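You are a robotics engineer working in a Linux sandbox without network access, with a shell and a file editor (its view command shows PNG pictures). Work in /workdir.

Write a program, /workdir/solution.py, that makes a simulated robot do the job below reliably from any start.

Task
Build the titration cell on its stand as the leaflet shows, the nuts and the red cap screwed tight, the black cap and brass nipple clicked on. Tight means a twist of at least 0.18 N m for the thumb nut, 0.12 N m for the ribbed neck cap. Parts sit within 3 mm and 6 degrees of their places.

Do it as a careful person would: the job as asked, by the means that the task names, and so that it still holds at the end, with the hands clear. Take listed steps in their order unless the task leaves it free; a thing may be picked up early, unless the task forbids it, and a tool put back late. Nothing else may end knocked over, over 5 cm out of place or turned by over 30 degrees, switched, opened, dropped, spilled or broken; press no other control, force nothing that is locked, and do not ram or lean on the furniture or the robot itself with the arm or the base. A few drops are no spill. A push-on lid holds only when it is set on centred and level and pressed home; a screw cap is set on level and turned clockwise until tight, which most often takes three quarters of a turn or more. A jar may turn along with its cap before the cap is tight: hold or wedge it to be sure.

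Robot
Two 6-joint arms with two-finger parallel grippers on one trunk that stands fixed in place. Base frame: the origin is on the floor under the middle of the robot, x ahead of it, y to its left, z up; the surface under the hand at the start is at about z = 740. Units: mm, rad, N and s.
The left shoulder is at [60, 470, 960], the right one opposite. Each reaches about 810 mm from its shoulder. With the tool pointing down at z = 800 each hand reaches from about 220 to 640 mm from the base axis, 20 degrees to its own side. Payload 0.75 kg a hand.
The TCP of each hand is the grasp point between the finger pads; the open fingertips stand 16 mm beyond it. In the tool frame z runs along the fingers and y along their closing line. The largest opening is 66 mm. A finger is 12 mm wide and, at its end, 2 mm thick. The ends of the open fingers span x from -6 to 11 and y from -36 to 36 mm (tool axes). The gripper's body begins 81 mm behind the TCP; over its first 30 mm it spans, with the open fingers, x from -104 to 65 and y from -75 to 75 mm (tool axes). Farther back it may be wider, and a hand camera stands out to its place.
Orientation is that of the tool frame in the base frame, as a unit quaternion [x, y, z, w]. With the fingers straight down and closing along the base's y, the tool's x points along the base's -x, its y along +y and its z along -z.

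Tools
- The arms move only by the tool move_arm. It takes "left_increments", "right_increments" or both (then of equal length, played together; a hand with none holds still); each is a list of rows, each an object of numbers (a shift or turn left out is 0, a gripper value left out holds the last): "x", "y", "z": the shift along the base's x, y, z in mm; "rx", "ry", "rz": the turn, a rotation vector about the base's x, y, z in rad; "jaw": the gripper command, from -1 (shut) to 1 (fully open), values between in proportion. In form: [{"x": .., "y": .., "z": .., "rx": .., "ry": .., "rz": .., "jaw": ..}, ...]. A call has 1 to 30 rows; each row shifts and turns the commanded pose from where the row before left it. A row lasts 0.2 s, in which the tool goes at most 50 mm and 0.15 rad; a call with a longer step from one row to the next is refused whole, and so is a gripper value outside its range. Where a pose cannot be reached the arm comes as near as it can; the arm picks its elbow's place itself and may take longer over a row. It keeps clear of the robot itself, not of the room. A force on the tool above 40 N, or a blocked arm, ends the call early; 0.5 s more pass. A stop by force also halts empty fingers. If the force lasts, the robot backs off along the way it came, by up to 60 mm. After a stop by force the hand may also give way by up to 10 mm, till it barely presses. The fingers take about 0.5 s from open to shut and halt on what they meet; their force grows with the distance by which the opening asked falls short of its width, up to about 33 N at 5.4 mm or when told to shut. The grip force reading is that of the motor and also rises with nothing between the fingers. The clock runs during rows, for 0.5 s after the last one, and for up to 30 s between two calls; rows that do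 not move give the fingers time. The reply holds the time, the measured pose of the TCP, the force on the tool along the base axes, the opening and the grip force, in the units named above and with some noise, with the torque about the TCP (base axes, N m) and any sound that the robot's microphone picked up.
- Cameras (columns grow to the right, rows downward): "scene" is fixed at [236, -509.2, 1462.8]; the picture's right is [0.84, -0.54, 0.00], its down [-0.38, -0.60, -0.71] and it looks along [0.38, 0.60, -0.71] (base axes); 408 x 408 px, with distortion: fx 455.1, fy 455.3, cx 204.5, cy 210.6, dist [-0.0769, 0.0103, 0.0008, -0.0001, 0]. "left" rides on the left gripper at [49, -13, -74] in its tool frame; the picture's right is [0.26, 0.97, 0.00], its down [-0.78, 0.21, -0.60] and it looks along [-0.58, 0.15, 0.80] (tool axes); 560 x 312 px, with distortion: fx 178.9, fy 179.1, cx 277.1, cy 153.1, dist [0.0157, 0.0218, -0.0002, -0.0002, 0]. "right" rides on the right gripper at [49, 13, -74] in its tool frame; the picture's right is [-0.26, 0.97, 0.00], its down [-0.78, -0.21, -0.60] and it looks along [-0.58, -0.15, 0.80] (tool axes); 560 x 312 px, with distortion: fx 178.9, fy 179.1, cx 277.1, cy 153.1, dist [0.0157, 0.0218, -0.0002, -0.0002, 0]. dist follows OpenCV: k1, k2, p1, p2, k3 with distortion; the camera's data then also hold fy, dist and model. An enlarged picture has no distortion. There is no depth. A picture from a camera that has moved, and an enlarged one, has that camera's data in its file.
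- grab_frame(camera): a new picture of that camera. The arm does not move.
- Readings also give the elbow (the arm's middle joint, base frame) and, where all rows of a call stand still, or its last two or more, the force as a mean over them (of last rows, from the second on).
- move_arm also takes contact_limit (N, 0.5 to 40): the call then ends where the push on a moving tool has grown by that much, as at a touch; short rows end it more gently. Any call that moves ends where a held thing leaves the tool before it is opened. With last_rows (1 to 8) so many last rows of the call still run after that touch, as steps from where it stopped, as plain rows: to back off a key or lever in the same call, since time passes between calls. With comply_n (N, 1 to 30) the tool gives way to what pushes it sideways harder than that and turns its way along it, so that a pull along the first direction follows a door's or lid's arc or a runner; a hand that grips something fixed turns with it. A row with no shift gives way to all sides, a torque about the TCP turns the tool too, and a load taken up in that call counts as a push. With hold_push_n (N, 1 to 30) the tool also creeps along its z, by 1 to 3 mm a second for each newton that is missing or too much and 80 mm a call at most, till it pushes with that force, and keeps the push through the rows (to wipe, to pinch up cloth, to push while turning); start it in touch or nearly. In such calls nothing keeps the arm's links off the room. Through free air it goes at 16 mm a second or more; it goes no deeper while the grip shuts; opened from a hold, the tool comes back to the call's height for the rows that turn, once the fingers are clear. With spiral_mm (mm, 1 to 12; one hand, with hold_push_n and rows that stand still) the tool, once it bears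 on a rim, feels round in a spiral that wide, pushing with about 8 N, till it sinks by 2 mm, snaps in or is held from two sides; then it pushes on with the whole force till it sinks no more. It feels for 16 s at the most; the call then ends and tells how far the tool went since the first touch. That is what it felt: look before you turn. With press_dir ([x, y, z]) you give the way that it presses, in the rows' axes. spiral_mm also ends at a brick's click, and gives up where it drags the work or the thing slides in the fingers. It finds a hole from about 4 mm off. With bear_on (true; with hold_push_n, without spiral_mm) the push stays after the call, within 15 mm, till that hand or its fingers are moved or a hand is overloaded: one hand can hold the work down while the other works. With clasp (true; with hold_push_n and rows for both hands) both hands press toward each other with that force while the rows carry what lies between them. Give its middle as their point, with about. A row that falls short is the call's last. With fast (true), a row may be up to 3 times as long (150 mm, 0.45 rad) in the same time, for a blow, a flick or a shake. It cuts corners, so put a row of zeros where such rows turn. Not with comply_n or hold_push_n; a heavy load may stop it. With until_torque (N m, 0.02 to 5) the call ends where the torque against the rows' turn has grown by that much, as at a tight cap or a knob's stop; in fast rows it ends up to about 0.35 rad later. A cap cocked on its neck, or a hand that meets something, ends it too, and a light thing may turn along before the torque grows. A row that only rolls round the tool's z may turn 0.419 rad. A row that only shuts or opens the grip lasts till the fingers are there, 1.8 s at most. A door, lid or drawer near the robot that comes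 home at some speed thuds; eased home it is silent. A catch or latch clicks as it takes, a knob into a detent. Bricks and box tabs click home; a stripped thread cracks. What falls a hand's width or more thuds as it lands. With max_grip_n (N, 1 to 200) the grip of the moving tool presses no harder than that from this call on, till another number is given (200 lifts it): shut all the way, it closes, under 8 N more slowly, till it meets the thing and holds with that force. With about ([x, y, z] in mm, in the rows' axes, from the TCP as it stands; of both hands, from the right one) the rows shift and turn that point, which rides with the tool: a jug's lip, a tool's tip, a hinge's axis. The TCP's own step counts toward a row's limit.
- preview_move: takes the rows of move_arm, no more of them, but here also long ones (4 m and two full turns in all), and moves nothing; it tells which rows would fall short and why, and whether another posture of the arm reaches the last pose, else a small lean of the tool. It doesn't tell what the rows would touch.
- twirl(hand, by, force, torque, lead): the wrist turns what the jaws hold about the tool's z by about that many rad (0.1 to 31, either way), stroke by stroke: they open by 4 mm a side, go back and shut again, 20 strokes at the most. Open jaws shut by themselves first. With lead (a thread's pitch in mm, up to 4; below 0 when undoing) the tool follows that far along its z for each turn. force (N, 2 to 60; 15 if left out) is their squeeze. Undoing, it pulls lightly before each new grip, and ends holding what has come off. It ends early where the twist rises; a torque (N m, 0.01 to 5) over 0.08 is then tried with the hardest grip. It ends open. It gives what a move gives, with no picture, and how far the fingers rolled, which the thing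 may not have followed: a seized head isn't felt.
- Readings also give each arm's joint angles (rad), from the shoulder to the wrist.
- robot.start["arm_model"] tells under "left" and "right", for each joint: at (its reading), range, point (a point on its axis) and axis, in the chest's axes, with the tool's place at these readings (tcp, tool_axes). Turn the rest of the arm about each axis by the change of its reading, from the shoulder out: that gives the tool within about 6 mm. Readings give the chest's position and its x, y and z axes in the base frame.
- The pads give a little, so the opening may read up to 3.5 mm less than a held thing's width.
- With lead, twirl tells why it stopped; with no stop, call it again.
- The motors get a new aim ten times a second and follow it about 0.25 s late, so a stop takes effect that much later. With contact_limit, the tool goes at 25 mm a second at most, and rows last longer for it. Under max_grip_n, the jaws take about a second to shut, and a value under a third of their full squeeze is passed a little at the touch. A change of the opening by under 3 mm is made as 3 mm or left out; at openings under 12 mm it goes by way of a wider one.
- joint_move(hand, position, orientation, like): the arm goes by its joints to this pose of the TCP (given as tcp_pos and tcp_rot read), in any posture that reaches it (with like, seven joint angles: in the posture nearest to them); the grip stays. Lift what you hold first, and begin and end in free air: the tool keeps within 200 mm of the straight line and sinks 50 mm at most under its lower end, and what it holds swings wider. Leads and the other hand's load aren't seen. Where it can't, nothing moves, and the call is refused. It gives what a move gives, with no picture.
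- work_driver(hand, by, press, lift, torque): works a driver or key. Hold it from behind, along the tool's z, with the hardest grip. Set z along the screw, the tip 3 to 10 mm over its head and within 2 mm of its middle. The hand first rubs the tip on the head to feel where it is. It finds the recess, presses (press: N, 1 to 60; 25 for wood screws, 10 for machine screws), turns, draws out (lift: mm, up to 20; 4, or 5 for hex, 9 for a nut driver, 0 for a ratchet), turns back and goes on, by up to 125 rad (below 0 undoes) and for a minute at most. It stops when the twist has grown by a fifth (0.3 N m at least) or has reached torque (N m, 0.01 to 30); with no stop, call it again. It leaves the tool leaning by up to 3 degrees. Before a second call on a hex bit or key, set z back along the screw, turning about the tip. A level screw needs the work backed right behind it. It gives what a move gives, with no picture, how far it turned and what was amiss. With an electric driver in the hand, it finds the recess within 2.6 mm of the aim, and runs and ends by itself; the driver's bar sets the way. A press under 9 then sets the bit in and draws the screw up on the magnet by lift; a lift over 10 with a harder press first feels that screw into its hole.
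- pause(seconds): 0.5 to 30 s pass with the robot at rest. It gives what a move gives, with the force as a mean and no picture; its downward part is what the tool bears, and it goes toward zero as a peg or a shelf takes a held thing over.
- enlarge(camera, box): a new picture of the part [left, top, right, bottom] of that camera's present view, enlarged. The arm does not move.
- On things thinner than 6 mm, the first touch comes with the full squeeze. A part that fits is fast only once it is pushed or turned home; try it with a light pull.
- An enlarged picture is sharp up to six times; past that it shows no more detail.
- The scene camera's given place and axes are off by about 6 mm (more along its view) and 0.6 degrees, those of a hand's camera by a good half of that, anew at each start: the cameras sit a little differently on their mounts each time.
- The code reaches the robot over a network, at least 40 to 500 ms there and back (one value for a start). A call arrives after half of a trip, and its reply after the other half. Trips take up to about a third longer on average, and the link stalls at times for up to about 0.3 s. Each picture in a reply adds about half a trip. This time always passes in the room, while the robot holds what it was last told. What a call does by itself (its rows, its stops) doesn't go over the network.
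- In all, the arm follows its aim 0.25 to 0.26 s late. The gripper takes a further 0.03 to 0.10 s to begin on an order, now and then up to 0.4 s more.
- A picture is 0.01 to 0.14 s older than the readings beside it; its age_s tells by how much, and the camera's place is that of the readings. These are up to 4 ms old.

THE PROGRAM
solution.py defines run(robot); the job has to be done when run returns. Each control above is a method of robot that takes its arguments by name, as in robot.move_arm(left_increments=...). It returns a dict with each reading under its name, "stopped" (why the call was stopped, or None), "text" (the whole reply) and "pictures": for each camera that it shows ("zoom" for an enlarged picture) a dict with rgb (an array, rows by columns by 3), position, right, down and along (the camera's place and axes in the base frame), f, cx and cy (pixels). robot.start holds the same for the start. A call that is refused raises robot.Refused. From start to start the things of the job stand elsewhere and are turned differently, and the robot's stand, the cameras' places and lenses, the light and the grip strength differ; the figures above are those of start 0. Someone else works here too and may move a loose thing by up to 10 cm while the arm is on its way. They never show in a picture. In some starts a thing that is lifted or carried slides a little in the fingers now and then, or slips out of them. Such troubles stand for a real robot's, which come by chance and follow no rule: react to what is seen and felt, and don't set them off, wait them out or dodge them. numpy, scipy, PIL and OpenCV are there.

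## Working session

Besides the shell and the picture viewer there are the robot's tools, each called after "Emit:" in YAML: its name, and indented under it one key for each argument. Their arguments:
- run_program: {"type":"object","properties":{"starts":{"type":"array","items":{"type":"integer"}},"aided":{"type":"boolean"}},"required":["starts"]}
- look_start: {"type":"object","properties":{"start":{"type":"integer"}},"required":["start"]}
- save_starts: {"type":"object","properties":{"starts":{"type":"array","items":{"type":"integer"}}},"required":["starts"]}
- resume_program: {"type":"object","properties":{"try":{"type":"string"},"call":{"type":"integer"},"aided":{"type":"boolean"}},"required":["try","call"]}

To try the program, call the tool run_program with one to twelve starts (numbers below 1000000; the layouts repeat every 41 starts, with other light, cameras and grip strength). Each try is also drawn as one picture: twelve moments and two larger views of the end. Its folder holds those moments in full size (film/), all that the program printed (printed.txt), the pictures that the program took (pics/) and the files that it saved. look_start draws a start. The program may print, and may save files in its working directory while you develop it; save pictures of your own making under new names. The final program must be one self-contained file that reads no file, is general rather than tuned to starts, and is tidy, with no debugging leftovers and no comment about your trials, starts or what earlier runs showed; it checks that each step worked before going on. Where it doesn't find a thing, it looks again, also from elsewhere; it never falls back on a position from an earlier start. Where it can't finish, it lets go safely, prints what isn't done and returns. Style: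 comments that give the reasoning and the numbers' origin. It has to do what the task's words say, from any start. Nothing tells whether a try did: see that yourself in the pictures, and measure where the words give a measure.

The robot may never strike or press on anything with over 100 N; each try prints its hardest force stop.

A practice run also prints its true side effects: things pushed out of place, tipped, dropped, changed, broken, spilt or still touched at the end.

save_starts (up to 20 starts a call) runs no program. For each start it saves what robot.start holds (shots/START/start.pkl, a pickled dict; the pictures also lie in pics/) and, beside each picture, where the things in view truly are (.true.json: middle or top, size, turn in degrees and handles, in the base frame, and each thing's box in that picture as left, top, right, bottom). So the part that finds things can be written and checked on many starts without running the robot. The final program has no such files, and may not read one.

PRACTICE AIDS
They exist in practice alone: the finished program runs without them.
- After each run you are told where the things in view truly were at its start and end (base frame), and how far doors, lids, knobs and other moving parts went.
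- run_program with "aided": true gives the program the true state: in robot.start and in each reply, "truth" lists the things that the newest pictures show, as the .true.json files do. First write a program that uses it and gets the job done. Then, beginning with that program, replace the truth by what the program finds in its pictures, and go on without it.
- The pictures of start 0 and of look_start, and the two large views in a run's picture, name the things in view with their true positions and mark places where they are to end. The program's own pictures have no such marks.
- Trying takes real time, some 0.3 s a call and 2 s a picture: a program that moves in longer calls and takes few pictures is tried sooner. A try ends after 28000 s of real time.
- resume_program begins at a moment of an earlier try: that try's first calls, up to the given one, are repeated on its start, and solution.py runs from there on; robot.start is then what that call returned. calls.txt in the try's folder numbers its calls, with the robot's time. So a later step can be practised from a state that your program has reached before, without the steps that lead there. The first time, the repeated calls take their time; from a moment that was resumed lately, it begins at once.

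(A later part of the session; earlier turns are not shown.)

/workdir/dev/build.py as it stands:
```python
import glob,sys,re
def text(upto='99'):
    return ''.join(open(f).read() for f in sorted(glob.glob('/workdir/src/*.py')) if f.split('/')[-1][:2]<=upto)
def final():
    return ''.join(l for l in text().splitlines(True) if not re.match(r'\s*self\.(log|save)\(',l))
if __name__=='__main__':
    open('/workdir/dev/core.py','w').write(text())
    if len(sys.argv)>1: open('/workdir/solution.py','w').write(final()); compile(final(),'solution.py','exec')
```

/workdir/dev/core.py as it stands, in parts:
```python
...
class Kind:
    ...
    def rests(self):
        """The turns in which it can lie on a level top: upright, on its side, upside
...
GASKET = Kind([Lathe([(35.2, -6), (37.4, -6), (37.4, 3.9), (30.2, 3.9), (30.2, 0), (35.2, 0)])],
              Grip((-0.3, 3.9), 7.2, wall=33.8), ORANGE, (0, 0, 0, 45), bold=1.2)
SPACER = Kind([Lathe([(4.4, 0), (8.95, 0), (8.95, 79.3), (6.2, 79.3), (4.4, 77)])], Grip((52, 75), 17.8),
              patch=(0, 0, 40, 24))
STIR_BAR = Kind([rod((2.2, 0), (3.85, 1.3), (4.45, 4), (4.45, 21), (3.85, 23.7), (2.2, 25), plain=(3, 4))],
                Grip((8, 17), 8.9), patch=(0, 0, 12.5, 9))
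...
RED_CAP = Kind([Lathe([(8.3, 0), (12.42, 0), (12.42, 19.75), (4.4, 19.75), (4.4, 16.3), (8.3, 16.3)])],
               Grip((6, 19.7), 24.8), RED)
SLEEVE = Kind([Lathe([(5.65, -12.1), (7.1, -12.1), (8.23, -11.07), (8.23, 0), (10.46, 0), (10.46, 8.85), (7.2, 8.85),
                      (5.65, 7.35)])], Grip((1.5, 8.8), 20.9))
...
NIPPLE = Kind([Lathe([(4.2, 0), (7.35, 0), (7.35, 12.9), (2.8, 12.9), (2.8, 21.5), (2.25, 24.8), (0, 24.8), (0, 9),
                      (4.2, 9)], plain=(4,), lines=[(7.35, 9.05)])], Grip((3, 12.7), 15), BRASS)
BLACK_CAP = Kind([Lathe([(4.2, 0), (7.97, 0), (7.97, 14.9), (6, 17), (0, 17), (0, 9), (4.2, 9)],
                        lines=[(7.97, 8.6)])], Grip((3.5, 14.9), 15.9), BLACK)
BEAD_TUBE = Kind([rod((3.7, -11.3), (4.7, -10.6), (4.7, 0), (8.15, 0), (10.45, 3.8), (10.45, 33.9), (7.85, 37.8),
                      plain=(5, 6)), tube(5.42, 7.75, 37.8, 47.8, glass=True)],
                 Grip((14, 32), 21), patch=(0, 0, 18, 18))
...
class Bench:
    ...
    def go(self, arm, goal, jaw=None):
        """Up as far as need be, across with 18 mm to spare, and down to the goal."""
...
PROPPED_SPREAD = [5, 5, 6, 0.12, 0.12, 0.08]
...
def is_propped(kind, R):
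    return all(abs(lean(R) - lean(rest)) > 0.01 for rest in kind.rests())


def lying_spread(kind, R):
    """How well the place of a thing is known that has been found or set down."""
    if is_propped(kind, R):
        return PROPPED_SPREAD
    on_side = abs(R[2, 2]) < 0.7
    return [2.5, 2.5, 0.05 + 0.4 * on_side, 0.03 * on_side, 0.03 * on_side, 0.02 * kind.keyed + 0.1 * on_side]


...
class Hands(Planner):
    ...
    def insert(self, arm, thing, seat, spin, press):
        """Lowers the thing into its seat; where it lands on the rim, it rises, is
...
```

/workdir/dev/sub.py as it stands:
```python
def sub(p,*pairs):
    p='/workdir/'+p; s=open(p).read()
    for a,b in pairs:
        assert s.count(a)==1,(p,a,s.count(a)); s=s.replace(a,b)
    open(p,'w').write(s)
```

```bash
cd /workdir; cat src/80_skills.py
```

```text
# ----------------------------------------------------------------------------
# Planning: which hand takes a part, how, and by way of which place.
# ----------------------------------------------------------------------------

def on_bench(kind, place, R, keyed=False):
    """Seats on the bench top. A round thing on its side gets two, as a hand may have it by either half."""
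    at = np.r_[place[:2] - R[:2] @ kind.skin.mean(0), TABLE - (kind.skin @ R[2]).min()]
    return [Seat(None, at, 4, R @ rz(half), keyed) for half in (0, np.pi)[:1 + (lean(R) > 0.3)]]


def squared(kind, hand):
    """The same hold on a round thing, but with its y along the fingers' closing line."""
    return hand if kind.keyed else compose((np.zeros(3), rz(np.pi / 2 - bearing(hand[1][:, 1]))), hand)


def overhang(grip, R):
    """How far the fingers travel along their own line, in and out, at a ring that does
    not lie level. Moving straight up or down, the inner one would catch its upper half."""
    return 25 if grip.wall and abs(R[2, 2]) < 0.94 else 0


# A way to bring a thing to a seat; `hand` is the hand's pose in the thing's axes. Its ease is 12 at best.
Way = collections.namedtuple("Way", "ease arm hand seat")
NO_WAY = Way(-25.0, None, None, None)


class Planner(Finder):
    TILTS = np.array([0, 10, 20, 28, 35, 41, 46, 51, 57]) * DEG
    SWINGS = np.array([0, 12, -12, 25, -25, 40, -40, 55, -55, 75, -75]) * DEG

    def ease(self, room, pose, gap, rise):
        """How good a place for the hand, and the way up from it, is: clearance up to 6 mm,
        less strain. The fingers' model is on the stout side and may just graze something."""
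        postures, spare = [room.arm.solve(*raised(pose, height)) for height in (0, rise / 2, rise)], 6.0
        strain = max(map(room.arm.strain, postures))
        for q in postures:
            if strain == np.inf or (spare := room.left(q, gap, spare)) < -0.3:
                return -np.inf
        return min(spare, 8 * spare - 7) - strain

    def grasps(self, arm, thing, grip, tilt, rise):
        """Ways to take a thing at this tilt, the easiest first: their ease, and the hand."""
        room, pose = Room(self, arm, skip=[] if thing.kind.keyed else [thing], alone=True), thing.pose()
        ahead, axis, ways = bearing(thing.point(*grip.at, 0) - arm.shoulder), pose[1][:, 2], []
        turns = [(ahead + swung, tilt, 0) for swung in self.SWINGS]
        if abs(axis[2]) < 0.94:
            # What lies or leans is taken across its axis; a ring also higher up on its rim.
            turns = itertools.product((bearing(axis), bearing(-axis)), {tilt, -tilt},
                                      (0, 0.6, -0.6) if grip.wall else (0,))
        floor = pose[0][2] + (thing.kind.skin @ pose[1][2]).min()
        for azimuth, slant, clock in turns:
            R = turn(clock * axis) @ tool(azimuth, slant)
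            for place in grip.places(pose[1].T @ R):
                # The fingertips stay 1.2 mm over what the thing rests on.
                p = thing.point(*place)
                p += R[:, 2] * max(floor + 1.2 + 5 * norm(R[:2, 2]) - (p + R @ [3.5, 0, 16])[2], 0) / R[2, 2]
                ease = self.ease(room, (p, R), grip.width + 10, rise)
                ways.append((ease - 0.5 * abs(wrap(azimuth - ahead)) - abs(clock), compose(inverse(pose), (p, R))))
        return sorted(ways, key=lambda way: -way[0])

    def setting(self, arm, thing, seat, hand):
        """The ease of the best turn of a thing in its seat for a hand that holds it so, and that turn."""
        room = Room(self, arm, skip=[thing], alone=True, berth=0 if seat.base else 12)
        pose, hand = seat.pose(), squared(thing.kind, hand)
        ahead = bearing(pose[0] - arm.shoulder) - bearing(pose[1] @ hand[1][:, 1]) + np.pi / 2
        swings = [wrap(-ahead)] if seat.keyed else self.SWINGS if seat.base else np.arange(-165, 170, 15) * DEG
        # On the bench, or if the grip has come out low, the fingertips may land first, by up to 4 mm.
        hover = 4 if thing.parent is arm or not seat.base else 0
        poses = {swung: raised(compose(seat.pose(ahead + swung), hand), hover) for swung in swings}
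        return max((self.ease(room, pose, thing.kind.grip.width + seat.play, seat.entry + 25) - 0.5 * abs(swung),
                    ahead + swung) for swung, pose in poses.items())

    def plan(self, thing, seats):
        """The way that suits both the taking and the setting best."""
        kind, best = thing.kind, NO_WAY
        if thing.parent in self.arms:
            holds = [(6.0, thing.parent, inverse((thing.p, thing.R)))]
        else:
            # A wide thing, held off its middle, turns in a tilted grip more readily.
            holds = [(ease - (8 if kind.radius > 30 else 2) * tilt, arm, hand)
                     for arm, tilt in itertools.product(self.arms, self.TILTS) for ease, hand in
                     self.grasps(arm, thing, kind.grip, tilt, 30 - kind.foot)[:None if kind.keyed else 4]]
        for (ease, arm, hand), seat in itertools.product(sorted(holds, key=lambda hold: -hold[0]), seats):
            if ease + 6 > best.ease:
                way = Way(ease + self.setting(arm, thing, seat, hand)[0], arm, hand, seat)
                best = max(best, way, key=lambda way: way.ease)
        return best

    def effort(self, p, tilt):
        """For each arm, the strain of a hand at this point."""
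        return np.array([min(arm.strain(arm.solve(p, tool(bearing(p - arm.shoulder), tilt))), 100)
                         for arm in self.arms])

    def free_places(self, thing, ends, avoid=()):
        """Places on the bench with some 45 mm of room round the thing, the best first: two
        for each choice of the hands that take it from, or bring it to, the ends."""
        bodies, room = [t.body() for t in self.things if t is not thing] + list(avoid), thing.body().size + 45
        grid = np.array([[x, y, TABLE + 5] for x in range(290, 600, 20) for y in range(-280, 480, 20)])
        free = np.array([min(body.clearance(p[None], room) for body in bodies) - room for p in grid])
        here = np.array([self.effort(p + 20 * EZ, 0) for p in grid])
        there = [np.min([self.effort(end + 30 * EZ, tilt) + 6 * tilt for tilt in self.TILTS], 0) for end in ends]
        places = []
        for hands in itertools.product((0, 1), repeat=len(ends)):
            worth = free - 0.02 * norm(grid - ends[0]) - 2 * sum(here[:, i] + e[i] for i, e in zip(hands, there))
            for handicap in (0, 10):
                places.append((worth.max() - handicap, grid[worth.argmax()]))
                worth[norm(grid - places[-1][1]) < 50] = -np.inf
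        return [p for worth, p in sorted(places, key=lambda place: -place[0]) if worth > -100]

    def detour(self, thing, seats):
        """The best two ways, to a place on the bench and on from there to one of the seats."""
        kind, now, best = thing.kind, (thing.parent, thing.p, thing.R), (NO_WAY, NO_WAY)
        turns = [(rz(heading * DEG) @ rest, lean(rest) > 1) for rest in kind.rests() if lean(rest) < 2.2
                 for heading in range(0, 360, 30 if lean(rest) > 1 else 360)]
        for place in self.free_places(thing, [thing.pose()[0], seats[0].pose()[0]]):
            for R, keyed in turns:
                first = self.plan(thing, on_bench(kind, place, R, keyed))
                if first.arm:
                    # Supposing it lay there:
                    spin = self.setting(first.arm, thing, first.seat, first.hand)[1]
                    thing.parent, (thing.p, thing.R) = None, first.seat.pose(spin)
                    best = max(best, (first, self.plan(thing, seats)), key=lambda ways: sum(w.ease for w in ways))
                    thing.parent, thing.p, thing.R = now
            if min(way.ease for way in best) > -2:
                break
        return best


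# ----------------------------------------------------------------------------
# Handling: taking a part, and setting it into its seat.
# ----------------------------------------------------------------------------

class Hands(Planner):
    # How far a thing may have slid between the pads: along them, and turning about the closing line.
    SLIDE = np.array([2.5, 0.1, 3.5, 0.005, 0.03, 0.005])
    # A part that bears on a rim seems to sink by up to 3 mm, as it and the hand give way. Deeper, it is within.
    WITHIN = 3.5

    def steer(self, arm, goal, step=4.0, **options):
        """Straight to the goal. Returns by how much the hand has missed it."""
        path = arm.line(arm.pose(), goal, step)
        if path is None:
            raise Hitch("the %s hand cannot reach its goal" % arm.side)
        arm.follow(path, **options)
        return arm.pose()[0] - goal[0]

    def sink(self, arm, goal, heights, within):
        """Steps down through these heights over the goal. A joint that turns back
        crosses its friction and misses by some mm, so a hand that is not within
        so many mm sideways rises and comes down anew."""
        for _ in range(4):
            for height in heights:
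                miss = self.steer(arm, raised(goal, height), 6)
                self.log("   sink %.1f" % height, miss, arm.force)
            if norm(miss[:2]) < within:
                break
            within, heights = 1.2 * within, heights[-1] + np.array([14, 7, 3, 0])

    def reach(self, arm, goal, within):
        """Sinks onto the goal; the last 3 mm go by halves, as the joints move in jerks."""
        self.sink(arm, goal, (12, 7, 3), within)
        for share in (0.35, 0, 0, 0):
            high = arm.pose()[0][2] - goal[0][2]
            if high > 0.8:
                self.steer(arm, raised(goal, share * high))

    def rise(self, arm, height):
        self.steer(arm, raised(arm.pose(), height), 6, learn=0.3)

    def see(self, camera, thing, *others, least=0.4):
        return self.fit(camera.shoot(thing.body().corners, 10), thing, *others, least=least)

    def expect(self, camera, thing):
        if not self.see(camera, thing):
            raise Hitch("it is not where it was")

    def grasp(self, arm, thing, grip, hand):
        """Brings the fingers down round the thing and shuts them."""
        self.park(arm.other)
        rise, run_in = min(max(thing.kind.top - grip.band[0] + 25, 40), 60), overhang(grip, thing.pose()[1])
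        hand = backed(hand, run_in)
        while rise > 25 and arm.solve(*raised(compose(thing.pose(), hand), rise)) is None:
            rise -= 8
        self.go(arm, arm.solve(*raised(compose(thing.pose(), hand), rise)), jaw=grip.width + 10)
        # A light tray or rack slides a little whenever a part is taken from it.
        root = thing.supports()[-1]
        root.loosen([2, 2, 0, 0, 0, 0.02 * root.kind.keyed])
        self.expect(arm.camera, thing)
        self.steer(arm, raised(compose(thing.pose(), hand), 20), 8)
        self.expect(arm.camera, thing)
        goal = compose(thing.pose(), hand)
        self.reach(arm, goal, 2.5)
        if run_in:
            self.steer(arm, backed(goal, -run_in))
        arm.jaw(0)
        self.log("grasped", thing.name, arm.gap, grip.width, arm.pose()[0] - goal[0], arm.force)
        if not max(grip.width - 4.5, 0.5) < arm.gap < grip.width + 3:
            arm.jaw(grip.width + 10)
            raise Hitch("the fingers missed it")
        arm.held = arm.gap

    def take(self, thing, way):
        """Lifts a thing clear of a pocket, a hole or its seat, and of low things near it."""
        arm, kind = way.arm, thing.kind
        if thing.parent is arm:
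            return
        lift = 28 - kind.foot if lean(thing.pose()[1]) < 1 else 28
        if thing.parent is way.seat.base:
            lift = max(lift, way.seat.entry + 12)
        self.grasp(arm, thing, kind.grip, way.hand)
        thing.hand_to(arm, [1, 0.3, 1, 0.015, 0.03, 0.015])
        # The pads have drawn it to the middle between them, and square to them.
        local = np.r_[kind.grip.at, kind.grip.band[0] + 4]
        held, R = thing.p + thing.R @ local, swing(thing.R[:, 2], unit(thing.R[:, 2] * [1, 0, 1])) @ thing.R
        held[1] = np.sign(held[1]) * kind.grip.wall
        thing.p, thing.R = inverse(squared(kind, inverse((held - R @ local, R))))
        self.rise(arm, lift)
        self.log("lifted", arm.gap, arm.force)

    def refit(self, arm, thing):
        """Seeks a held thing that has turned between the pads. True if it is found."""
        pads = np.array([3.5, 0, 11])
        guesses = [(arm, pads + ry(a) @ (thing.p - pads), ry(a) @ thing.R) for a in np.arange(-90, 91, 10) * DEG]
        view = arm.camera.shoot(arm.point(*pads)[None], thing.body().size + 20)
        found = self.try_out(view, thing, guesses, [3.5, 0.3, 4.5, 0.01, 0.08, 0.01])
        if not found:
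            thing.put(*guesses[len(guesses) // 2], self.SLIDE)
        return found

    def hand_for(self, thing, seat, spin, height):
        """The hand's pose that has the held thing so high over its seat."""
        return compose(raised(seat.pose(spin), height), inverse((thing.p, thing.R)))

    def measure(self, arm, thing, seat, spread):
        """Fits the seat's parts and the held thing in both hands' cameras."""
        chain = seat.base.supports()
        chain[-1].loosen([0.4, 0.4, 0, 0, 0, 0.004])
        thing.loosen(spread)
        around = np.array([thing.point(0, 0, thing.kind.foot - 8), thing.point(0, 0, min(thing.kind.top, 20))])
        seat_seen = thing_seen = False
        for camera in (arm.other.camera, arm.camera):
            view = camera.shoot(around, thing.kind.radius + 20)
            placed = self.fit(view, *chain, judged=len(chain))
            seat_seen |= placed
            # Without the seat, an error of the other arm would be laid on the thing.
            thing_seen |= (placed or camera is arm.camera) and self.fit(view, thing)
        if not (seat_seen and thing_seen):
            raise Hitch("it has slid in the fingers" if seat_seen else "its seat is not where it was")

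    def line_up(self, arm, thing, seat):
        """Holds the thing just over its seat, measured from two sides. Returns its turn."""
        spin = self.setting(arm, thing, seat, inverse((thing.p, thing.R)))[1]
        self.park(arm.other)
        self.go(arm, arm.solve(*self.hand_for(thing, seat, spin, seat.entry + 16)))
        mouth = seat.pose()[0] + (seat.entry + thing.kind.foot + 8) * EZ
        seated = arm.bodies(arm.solve(*self.hand_for(thing, seat, spin, 0)))
        self.vantage(arm.other, mouth, [thing.body(), seat.base.body()], thing.kind.radius + 22,
                     [mouth - arm.camera.pose()[0]], seated)
        self.measure(arm, thing, seat, self.SLIDE)
        return spin

    def lower(self, arm, thing, seat, spin, aside, press):
        """Feels its way down. Returns how high over its seat the thing stays."""
        def goal(height):
            p, R = self.hand_for(thing, seat, spin, height)
            return p + aside, R

        self.sink(arm, goal(seat.entry), (10, 6.5, 3.5), 2.0)
        free, height = arm.force[2], seat.entry + 3.5
        above = thing.pose()[0][2] - seat.pose()[0][2]
        while True:
            careful = above > seat.entry - 6 or above < 7
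            height = min(height, above) - 2.0 if careful else max(above - 16, 4)
            self.steer(arm, goal(height), learn=0)
            above = thing.pose()[0][2] - seat.pose()[0][2]
            self.log("   lower %.1f %.1f" % (height, above), arm.pose()[0] - goal(height)[0], arm.force)
            limit = 4.0 if above > seat.entry - self.WITHIN else press
            if arm.force[2] - free > limit or height < above - 2 - limit or above < -4:
                return above

    def insert(self, arm, thing, seat, spin, press):
        """Lowers the thing into its seat; where it lands on the rim, it rises, is
        measured anew and is tried a little to another side."""
        for attempt in range(14):
            # The tries go round by the golden angle, so that none is like an earlier one. Every
            # other one starts nearer to the hand, as a tilted hand yields outward when it touches.
            aside = 0.7 * (attempt > 1) * rz(2.4 * attempt)[:, 0] - attempt % 2 * arm.pose()[1][:, 2] * [2, 2, 0]
            above = self.lower(arm, thing, seat, spin, aside, press)
            if above < seat.entry - self.WITHIN:
                return above
            self.steer(arm, self.hand_for(thing, seat, spin, seat.entry + 13), learn=0.3)
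            self.measure(arm, thing, seat, [0.5, 0.1, 1, 0.02, 0.03, 0.005])
        raise Hitch("it does not go into its place")

    def release(self, arm, thing, seat, spin, above=0.0):
        arm.jaw(thing.kind.grip.width + seat.play)
        thing.put(seat.base, seat.at + above * EZ, rz(spin) @ seat.R, [0.5, 0.5, 0.5, 0.01, 0.01, 0.01])
        if run_out := overhang(thing.kind.grip, seat.R):
            self.steer(arm, backed(arm.pose(), run_out))
        self.rise(arm, min(thing.kind.top - thing.kind.grip.band[0] + 20, 40))

    def shift(self, thing, way):
        """Brings a thing to a seat on the bench."""
        arm, seat = way.arm, way.seat
        self.take(thing, way)
        spin = self.setting(arm, thing, seat, inverse((thing.p, thing.R)))[1]
        self.go(arm, arm.solve(*self.hand_for(thing, seat, spin, 25)))
        thing.loosen(self.SLIDE)
        self.see(arm.camera, thing)
        self.lower(arm, thing, seat, spin, np.zeros(3), 3.0)
        arm.relax()
        self.release(arm, thing, seat, spin)
        thing.put(None, thing.p, thing.R, lying_spread(thing.kind, thing.R))
        self.expect(arm.camera, thing)

    def put_down(self, thing, avoid=()):
        """Brings a thing to a free place on the bench. Where the hand cannot turn it
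        to any side that it rests on, it is let go leaning on its foot."""
        places = self.free_places(thing, [thing.pose()[0]], avoid)
        for R in thing.kind.rests() + [ry(angle) for angle in (1.2, 0.8, 0.4, 0)]:
            way = self.plan(thing, [seat for place in places for seat in on_bench(thing.kind, place, R)])
            if way.arm:
                return self.shift(thing, way)
        raise Trouble("no hand can set the %s down" % thing.name)

    def fetch(self, thing, seats):
        """Takes a thing so that it can be set into one of the seats, if need be
        after setting it down elsewhere or on another side. Returns the way."""
        for _ in range(8):
            way = self.plan(thing, seats)
            first, second = self.detour(thing, seats) if way.ease < -5 else (NO_WAY, NO_WAY)
            self.log("plan", thing.name, *[(round(w.ease), w.arm.side, round(lean(-w.hand[1]) / DEG)) for w in (way, first, second) if w.arm])
            if way.arm and min(first.ease, second.ease) < way.ease + 3:
                # Once it is in the hand, the plan is made anew for the hold as it has come out.
                if thing.parent is way.arm:
                    return way
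                self.take(thing, way)
            elif first.arm:
                self.shift(thing, first)
            else:
                break
        raise Trouble("no hand can bring the %s to its place" % thing.name)

    def seated(self, thing, seat, cameras=(), within=1.5):
        """True if a thing sits level in its seat, no more than so many mm too high,
        as the cameras measure it or, with none given, as it was last seen."""
        if thing.parent is not seat.base:
            return False
        if cameras:
            thing.loosen([1, 1, 2, 0.04, 0.04, 0])
            # Seen along its axis, a cocked part looks as if it were seated; so all have to agree.
            if not all(self.see(camera, thing, *seat.base.supports()[:2], least=0.48) for camera in cameras):
                raise Hitch("it is not in its place")
        off = thing.p - seat.at
        self.log("SEATED", thing.name, off, lean(thing.R) / DEG)
        if off[2] < -1 - within:
            raise Hitch("its seat is bare")      # what was taken for it is the rim that should bear it
        if norm(off[:2]) > 2.5 or off[2] > within or lean(thing.R) > 5 * DEG:
            return False
        # It bears on its seat, unless a thread or a catch holds it up.
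        thing.put(seat.base, thing.p - (within <= 1.5) * off[2] * EZ,
                  rz(bearing(thing.R[:, 0])), [0.3, 0.3, 0.15, 0.001, 0.001, 0.005 * thing.kind.keyed])
        return True

    def place(self, thing, seat, within=1.5, press=5.0):
        """Sets a thing into its seat, unless it is there. True if it then sits well."""
        if self.seated(thing, seat, (), within):
            return True
        arm = self.fetch(thing, [seat]).arm
        spin = self.line_up(arm, thing, seat)
        self.save(thing.name + " over")
        above = self.insert(arm, thing, seat, spin, press)
        self.release(arm, thing, seat, spin, np.clip(above, 0, within) if within > 1.5 else 0)
        return self.seated(thing, seat, [arm.other.camera, arm.camera], within)
```

```bash
cd /workdir; cat src/82_fasten.py; cat dev/go.py; cat dev/bp.py
```

```text
# ----------------------------------------------------------------------------
# Fastening: screwing tight and pressing home.
# ----------------------------------------------------------------------------

class Fitter(Hands):
    STROKE = 2.7      # the last joint turns to 3.05 rad either way

    def upright(self, arm, seat):
        """The pose of a hand that stands on the seat's axis, at the start of a
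        stroke, with its tips 7.5 mm over the seat: clear of it, and on the
        part both before and after its way down the thread."""
        p = seat.pose()[0] + (7.5 + 16) * EZ
        q = arm.solve(p, tool(bearing(p - arm.shoulder), 0))
        if q is None:
            raise Trouble("the %s hand cannot stand over the thread" % arm.side)
        return arm.pose(np.r_[q[:5], -arm.sign * self.STROKE])

    def centre(self, arm, goal):
        """A hand that is some mm off the axis swings the part round in a circle, and the stand walks."""
        for _ in range(3):
            if norm((arm.pose()[0] - goal[0]) * [1, 1, 0.4]) > 2.3:
                self.steer(arm, raised(goal, 20), 6)
                self.reach(arm, goal, 1.5)
                arm.relax()
                self.log("  centred", arm.pose()[0] - goal[0])

    def twist(self, arm, torque):
        """Turns on in small steps. True once the mean of three readings, whose noise is
        0.03 N m, shows the torque; False if the stroke ends or the grip slips first."""
        def felt(by):
            return arm.roll(arm.sign * arm.aim[5] + by, 0.1)[arm.side + "_torque"][2]

        reading, gap = felt(0), arm.gap
        while not (reading > torque - 0.03 and np.mean([reading, felt(0), felt(0)]) >= torque):
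            self.log("   twist", reading, arm.force, arm.gap)
            if arm.sign * arm.aim[5] > self.STROKE + 0.15 or arm.gap < gap - 2:
                return False
            reading = felt(0.05)
        self.log("   twist", reading, arm.force, arm.gap)
        return True

    def stroke(self, arm, thing, height, torque):
        """Grips a part that stands so high on its thread, and turns it on. True if it is tight."""
        arm.jaw(0)
        if abs(arm.gap - thing.kind.grip.width) > 3:
            return False
        # A stop comes 0.35 s late, so the last two turns go slowly: at 0.07 rad
        # to a row the cap, which firms by 1.5 N m per rad, gains 0.18 N m meanwhile.
        snug = arm.roll(self.STROKE, 0.4 if height > 2.5 else 0.07, until_torque=0.1)["stopped"]
        self.log("  snug", arm.gap, arm.sign * arm.q[5], bool(snug))
        return bool(snug) and self.twist(arm, torque)

    def screw_on(self, thing, seat, torque):
        """Sets a part on the start of its thread and turns it until it is tight."""
        if not self.place(thing, seat, seat.entry - 2.5):
            return False
        arm, stand = self.arms[self.effort(seat.pose()[0] + 25 * EZ, 0).argmin()], self.named["stand"]
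        wide, tight = thing.kind.grip.width + 12, False
        self.park(arm.other)
        self.go(arm, arm.solve(*raised(self.upright(arm, seat), 36)), jaw=wide)
        # A nut takes about seven strokes and the cap three.
        for _ in range(14):
            stand.loosen([2, 2, 0, 0, 0, 0.015])
            thing.loosen([0, 0, 1.5, 0, 0, 0])
            if not self.see(arm.camera, thing, seat.base):
                raise Hitch("it is not where it was")
            goal, height = self.upright(arm, seat), thing.p[2] - seat.at[2]
            self.log("stroke", height, arm.pose()[0] - goal[0], arm.force, stand.p)
            if tight and height < 2.5:
                break
            self.centre(arm, goal)
            if tight:
                # Stiff while still high, it sits cocked; a stroke backward lets it drop level.
                arm.roll(self.STROKE, 0.4)
                arm.jaw(0)
                arm.roll(-self.STROKE, 0.2)
            tight = not tight and self.stroke(arm, thing, height, torque)
            self.log("  turned", arm.gap, arm.sign * arm.q[5], tight)
            arm.jaw(wide)
            arm.roll(-self.STROKE, 0.4)
        self.rise(arm, 35)
        return tight and self.seated(thing, seat, [arm.camera], 2.5)

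    def press(self, thing, grip):
        """Presses on a part with shut fingertips, as pads that only hold it by its
        sides slide before it snaps. Returns the arm."""
        _, arm, hand = max(((ease - 8 * tilt, arm, hand) for arm in self.arms for tilt in self.TILTS[:4]
                            for ease, hand in self.grasps(arm, thing, grip, tilt, 35)), key=lambda way: way[0])
        self.park(arm.other)
        self.go(arm, arm.solve(*raised(compose(thing.pose(), hand), 30)), jaw=16)
        thing.loosen([0.5, 0.5, 0, 0, 0, 0])
        self.expect(arm.camera, thing)
        goal = compose(thing.pose(), hand)
        self.sink(arm, goal, (16, 10, 6, 2.5), 1.2)
        arm.jaw(0)
        self.steer(arm, goal, learn=0)
        # The task gives 6 to 30 N for a push fit; the robot stops at 40. The
        # joints' friction takes up to half of the force that is asked for.
        for force in range(2, 62, 4):
            if arm.snapped or arm.force[2] > 33 or arm.bear(arm.solve(*goal), force)["stopped"]:
                break
            self.log("   bear", force, arm.pose()[0] - goal[0], arm.force, arm.gap)
        arm.relax()
        arm.jaw(16)
        self.rise(arm, 30)
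        return arm

    def click_on(self, thing, seat, grip):
        """Sets a part on its pin and presses it until it is heard to snap. Its catch
        takes anywhere in the last 2 mm, so the height alone does not tell."""
        if not any(arm.snapped for arm in self.arms):
            if not self.place(thing, seat, 4.0, 3.0):
                return False
        if not any(arm.snapped for arm in self.arms):
            self.seated(thing, seat, [self.press(thing, grip).camera], 4.0)
        return any(arm.snapped for arm in self.arms)
from harness import *
import traceback,glob,re
class Rig(Dev,Job):
    stop=None
    def save(s,name):
        Dev.save(s,name.replace(' ','_'))
        if name==s.stop: raise KeyboardInterrupt
    def work(s):
        if not hasattr(s,'done'): s.done=[]
        if not hasattr(s,'to_do'): s.to_do=[n for n in [*POCKETS,*LOOSE,*HOLES] if n not in s.done]
        if not s.done:
            s.survey(); s.done.append('survey'); s.save('survey')
        stand=s.named['stand']
        if 'stand' not in s.done:
            s.persist(stand,None,lambda: s.pull_near(stand)); s.done.append('stand'); s.save('stand')
        for step in s.steps():
            if step[1] not in s.done:
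                s.fit_part(*step); s.done.append(step[1]); s.save(step[1])
        s.withdraw()
def homes(g):
    for t in g.named.values():
        if isinstance(t.home,tuple): t.home=Seat(*t.home,6 if t.home[0].name=='tray' else -t.kind.foot)
def resume(robot,run,name):
    d=glob.glob('/workdir/runs/%s'%run)[0]; n=int(re.findall(r'SAVED %s call (\d+)'%name,open(d+'/log.txt').read())[-1])
    g=restore(d+'/state_%s.pkl'%name,robot,n)
    kinds={'stand':STAND,'tray':TRAY,'rack':RACK,'leaflet':LEAFLET,**LOOSE,**{k:v[0] for k,v in {**POCKETS,**HOLES}.items()}}
    for k,t in g.named.items(): t.kind=kinds[k]
    homes(g)
    return g
def go(robot,stop=None,state=None):
    if state: g=resume(robot,*state)
    else: g=Rig(Log(robot))
    g.stop=stop
    if not hasattr(g,'flaws'): g.flaws=[]
    try: g.work(); print('ALL DONE',g.flaws)
    except KeyboardInterrupt: print('stopped after',stop)
    except Exception as e:
        g.log('FAILED',traceback.format_exc()); g.save('failed'); print('FAILED after',g.done[-1:],repr(e)); g.withdraw()
    g.log('cpu',time.process_time())
    return g
import glob,re,numpy as np,kin,sys
from scipy.spatial.transform import Rotation as Ro
out=[]
for d in sorted(glob.glob('/workdir/runs/%s_*'%sys.argv[1])):
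    T=open(d+'/log.txt').read(); L={c[0]:c for c in kin.load(d)}
    G=[int(x) for x in re.findall(r'(\d+) grasped stir bar',T)]
    for l in open(d+'/drops.txt'):
        f=l.split(); n=int(f[-1])-2; ng=[x for x in G if x<n][-1]
        while not any('jaw' in r and -1<r['jaw']<-0.3 for k,v in L[n][2].items() if 'incr' in k for r in v): n-=1
        side=[k for k in L[n][2] if 'increments' in k][0].split('_')[0]
        def R(k):
            q=np.delete(L[k][3][side+'_joint angles'],2); s=1 if side=='right' else -1
            return Ro.from_euler('ZYZYZ'[:3],[s*q[0],q[1]+q[2],s*q[3]]).as_matrix()@Ro.from_euler('YZ',[q[4],s*q[5]]).as_matrix()
        def pitch(k0,k):
            R0=R(k0); u=np.cross(R0[:,1],[0,0,1]); return np.degrees(np.arcsin((R(k)@R0.T@u)[2]))
        out.append((pitch(ng,n-1),pitch(ng,n),pitch(ng-1,n),float(f[1]),abs(float(f[4]))>3.2 or f[2]=='0',f[0]))
for name in [None]+sorted({o[5] for o in out}):
  a=np.array([o[:5] for o in out if name in(None,o[5])],float); print('==',name,len(a),int(a[:,4].sum()))
  for j,lab in enumerate(['before','after','from open','believed']):
    p=abs(a[:,j]); print('%10s'%lab,' '.join('%s-%s: %d/%d'%(lo,hi,a[(p>=lo)&(p<hi),4].sum(),((p>=lo)&(p<hi)).sum()) for lo,hi in zip([0,.25,.5,.8,1.2,1.8,2.5],[.25,.5,.8,1.2,1.8,2.5,9])))
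```

```bash
cd /workdir; cat > /tmp/a.py <<'E'
import sys; sys.path.insert(0,'dev')
from sub import sub
sub('src/70_find.py',('''    """How well the place of a thing is known that has been found or set down."""
    if is_propped(kind, R):
        return PROPPED_SPREAD
    on_side = abs(R[2, 2]) < 0.7
    return [2.5, 2.5, 0.05 + 0.4 * on_side, 0.03 * on_side, 0.03 * on_side, 0.02 * kind.keyed + 0.1 * on_side]
''','''    """How well the place of a thing is known that has been found or set down. On its
    side, a plain cylinder lies exactly level; a thing with a collar, at some slant."""
    if is_propped(kind, R):
        return PROPPED_SPREAD
    on_side = abs(R[2, 2]) < 0.7
    slant = 0.03 * (on_side and abs(R[2, 2]) > 0.01)
    return [2.5, 2.5, 0.05 + 0.4 * on_side, slant, slant, 0.02 * kind.keyed + 0.1 * on_side]
'''))
E
python3 /tmp/a.py; python3 dev/build.py; cat > solution.py <<'E'
import sys; sys.path.insert(0,'/workdir/dev')
from go import *
def run(robot): go(robot, stop='stir bar')
E
cd dev; python3 - <<'E'
from core import *
for n,k in dict(bar=STIR_BAR,spacer=SPACER,sleeve=SLEEVE,cap=BLACK_CAP,red=RED_CAP,bead=BEAD_TUBE,gasket=GASKET,nip=NIPPLE).items():
    print(n,[round(float(R[2,2]),3) for R in k.rests()])
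E
grep -h -A12 "plan stir bar" ../runs/076_start25/log.txt | head -120
```

```text
bar [0.0]
spacer [1.0, 0.0, -1.0]
sleeve [1.0, 0.197, -1.0]
cap [1.0, 0.0, -1.0]
red [1.0, 0.0, -1.0]
bead [0.0, -1.0]
gasket [1.0, 0.0, -1.0]
nip [1.0, 0.0]
205 plan stir bar (-2, 'right', 46) (1, 'left', 90)
210.100 right stir bar 0.69 [65] d [0.  0.2 0.1] [0.2 0.2 0. ] 0.41s
212.101 right stir bar 0.66 [70] d [-0.2  0.   0.3] [ 0.2  0.3 -0.1] 0.39s
213    sink 12.0 [0.4 1.3 1.4] [-2.  -1.   2.2]
214    sink 7.0 [ 0.4  0.5 -0.7] [-4.  -2.7  1.5]
215    sink 3.0 [-0.3 -0.9 -1.3] [-0.1 -1.4  0.5]
217 grasped stir bar 7.10 8.90 [ 0.8 -0.   0.7] [-2.4 -2.2  2.7]
218 lifted 7.10 [ 3.8  2.6 -3.6]
222.102 right stir bar 0.62 [44] d [ 0.4  1.1 -1.1] [-0.5 -0.   0.4] 0.11s
223    sink 10.0 [-0.1  0.6  0.7] [-1.3 -1.6  1.9]
224    sink 6.5 [ 0.3  0.5 -0.2] [-1.6 -1.7  2.5]
225    sink 3.5 [0.2 0.4 0.8] [-1.9 -0.9  2.5]
226    lower 5.5 5.2 [-0.2 -0.2 -0.4] [-1.9 -1.2  1.8]
--
233 plan stir bar (1, 'left', 90)
237.104 left stir bar 0.67 [98] d [-0.2  0.4  0.1] [-0.4  0.   0. ] 0.33s
239.105 left stir bar 0.70 [98] d [-0.3  0.2  0.1] [-0.4 -0.   0. ] 0.19s
240    sink 12.0 [ 0.2  0.2 -0.8] [-3.1  5.5  1. ]
241    sink 7.0 [ 0.5 -0.   0.9] [ 0.6 -2.2  1. ]
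242    sink 3.0 [-0.6  0.1  0.2] [-1.7  4.2  1. ]
244 grasped stir bar 7.10 8.90 [0.6 0.9 0.4] [-3.   6.5  1.7]
245 lifted 7.10 [-0.8  1.3 -3.1]
245 plan stir bar (9, 'left', 90)
249.106 right cup 0.62 0.70 [115  56] d [-0.6 -0.1 -0.8] [-0.1  0.  -0.1] 0.29s
249.107 right stir bar 0.55 [43] d [0.3 0.6 0.3] [ 0.5 -0.1  0.2] 0.06s
250.108 left cup 0.64 0.60 [341 309] d [ 0.2 -0.3 -0.2] [ 0.1 -0.   0. ] 0.29s
250.109 left stir bar 0.57 [39] d [ 0.3 -2.7  0.7] [ 0.4 -0.  -0.3] 0.08s
251    sink 36.0 [ 0.8  0.2 -1. ] [0.9 0.1 1.4]
252    sink 20.0 [-0.1  1.2 -1.7] [-0.2 -0.8  1.4]
253    sink 10.0 [ 0.1 -0.4 -0.2] [ 0.7 -1.   1.2]
254    sink 4.0 [-0.3 -0.1 -0.1] [ 0.6 -1.   2.9]
255    sink 0.0 [ 0.1 -0.2  0.1] [ 1.1 -1.2  1.8]
255 bar at [ 0.2  0.  43.6] [ 1.1 -1.2  1.8]
261.110 left stir bar 0.43 0.69 [ 73 622] d [14.   0.7  0.1] [-0.  -0.1 18.2] 1.09s
261 SEATED bar True [-3.8 13.6  0. ] 18.21
```

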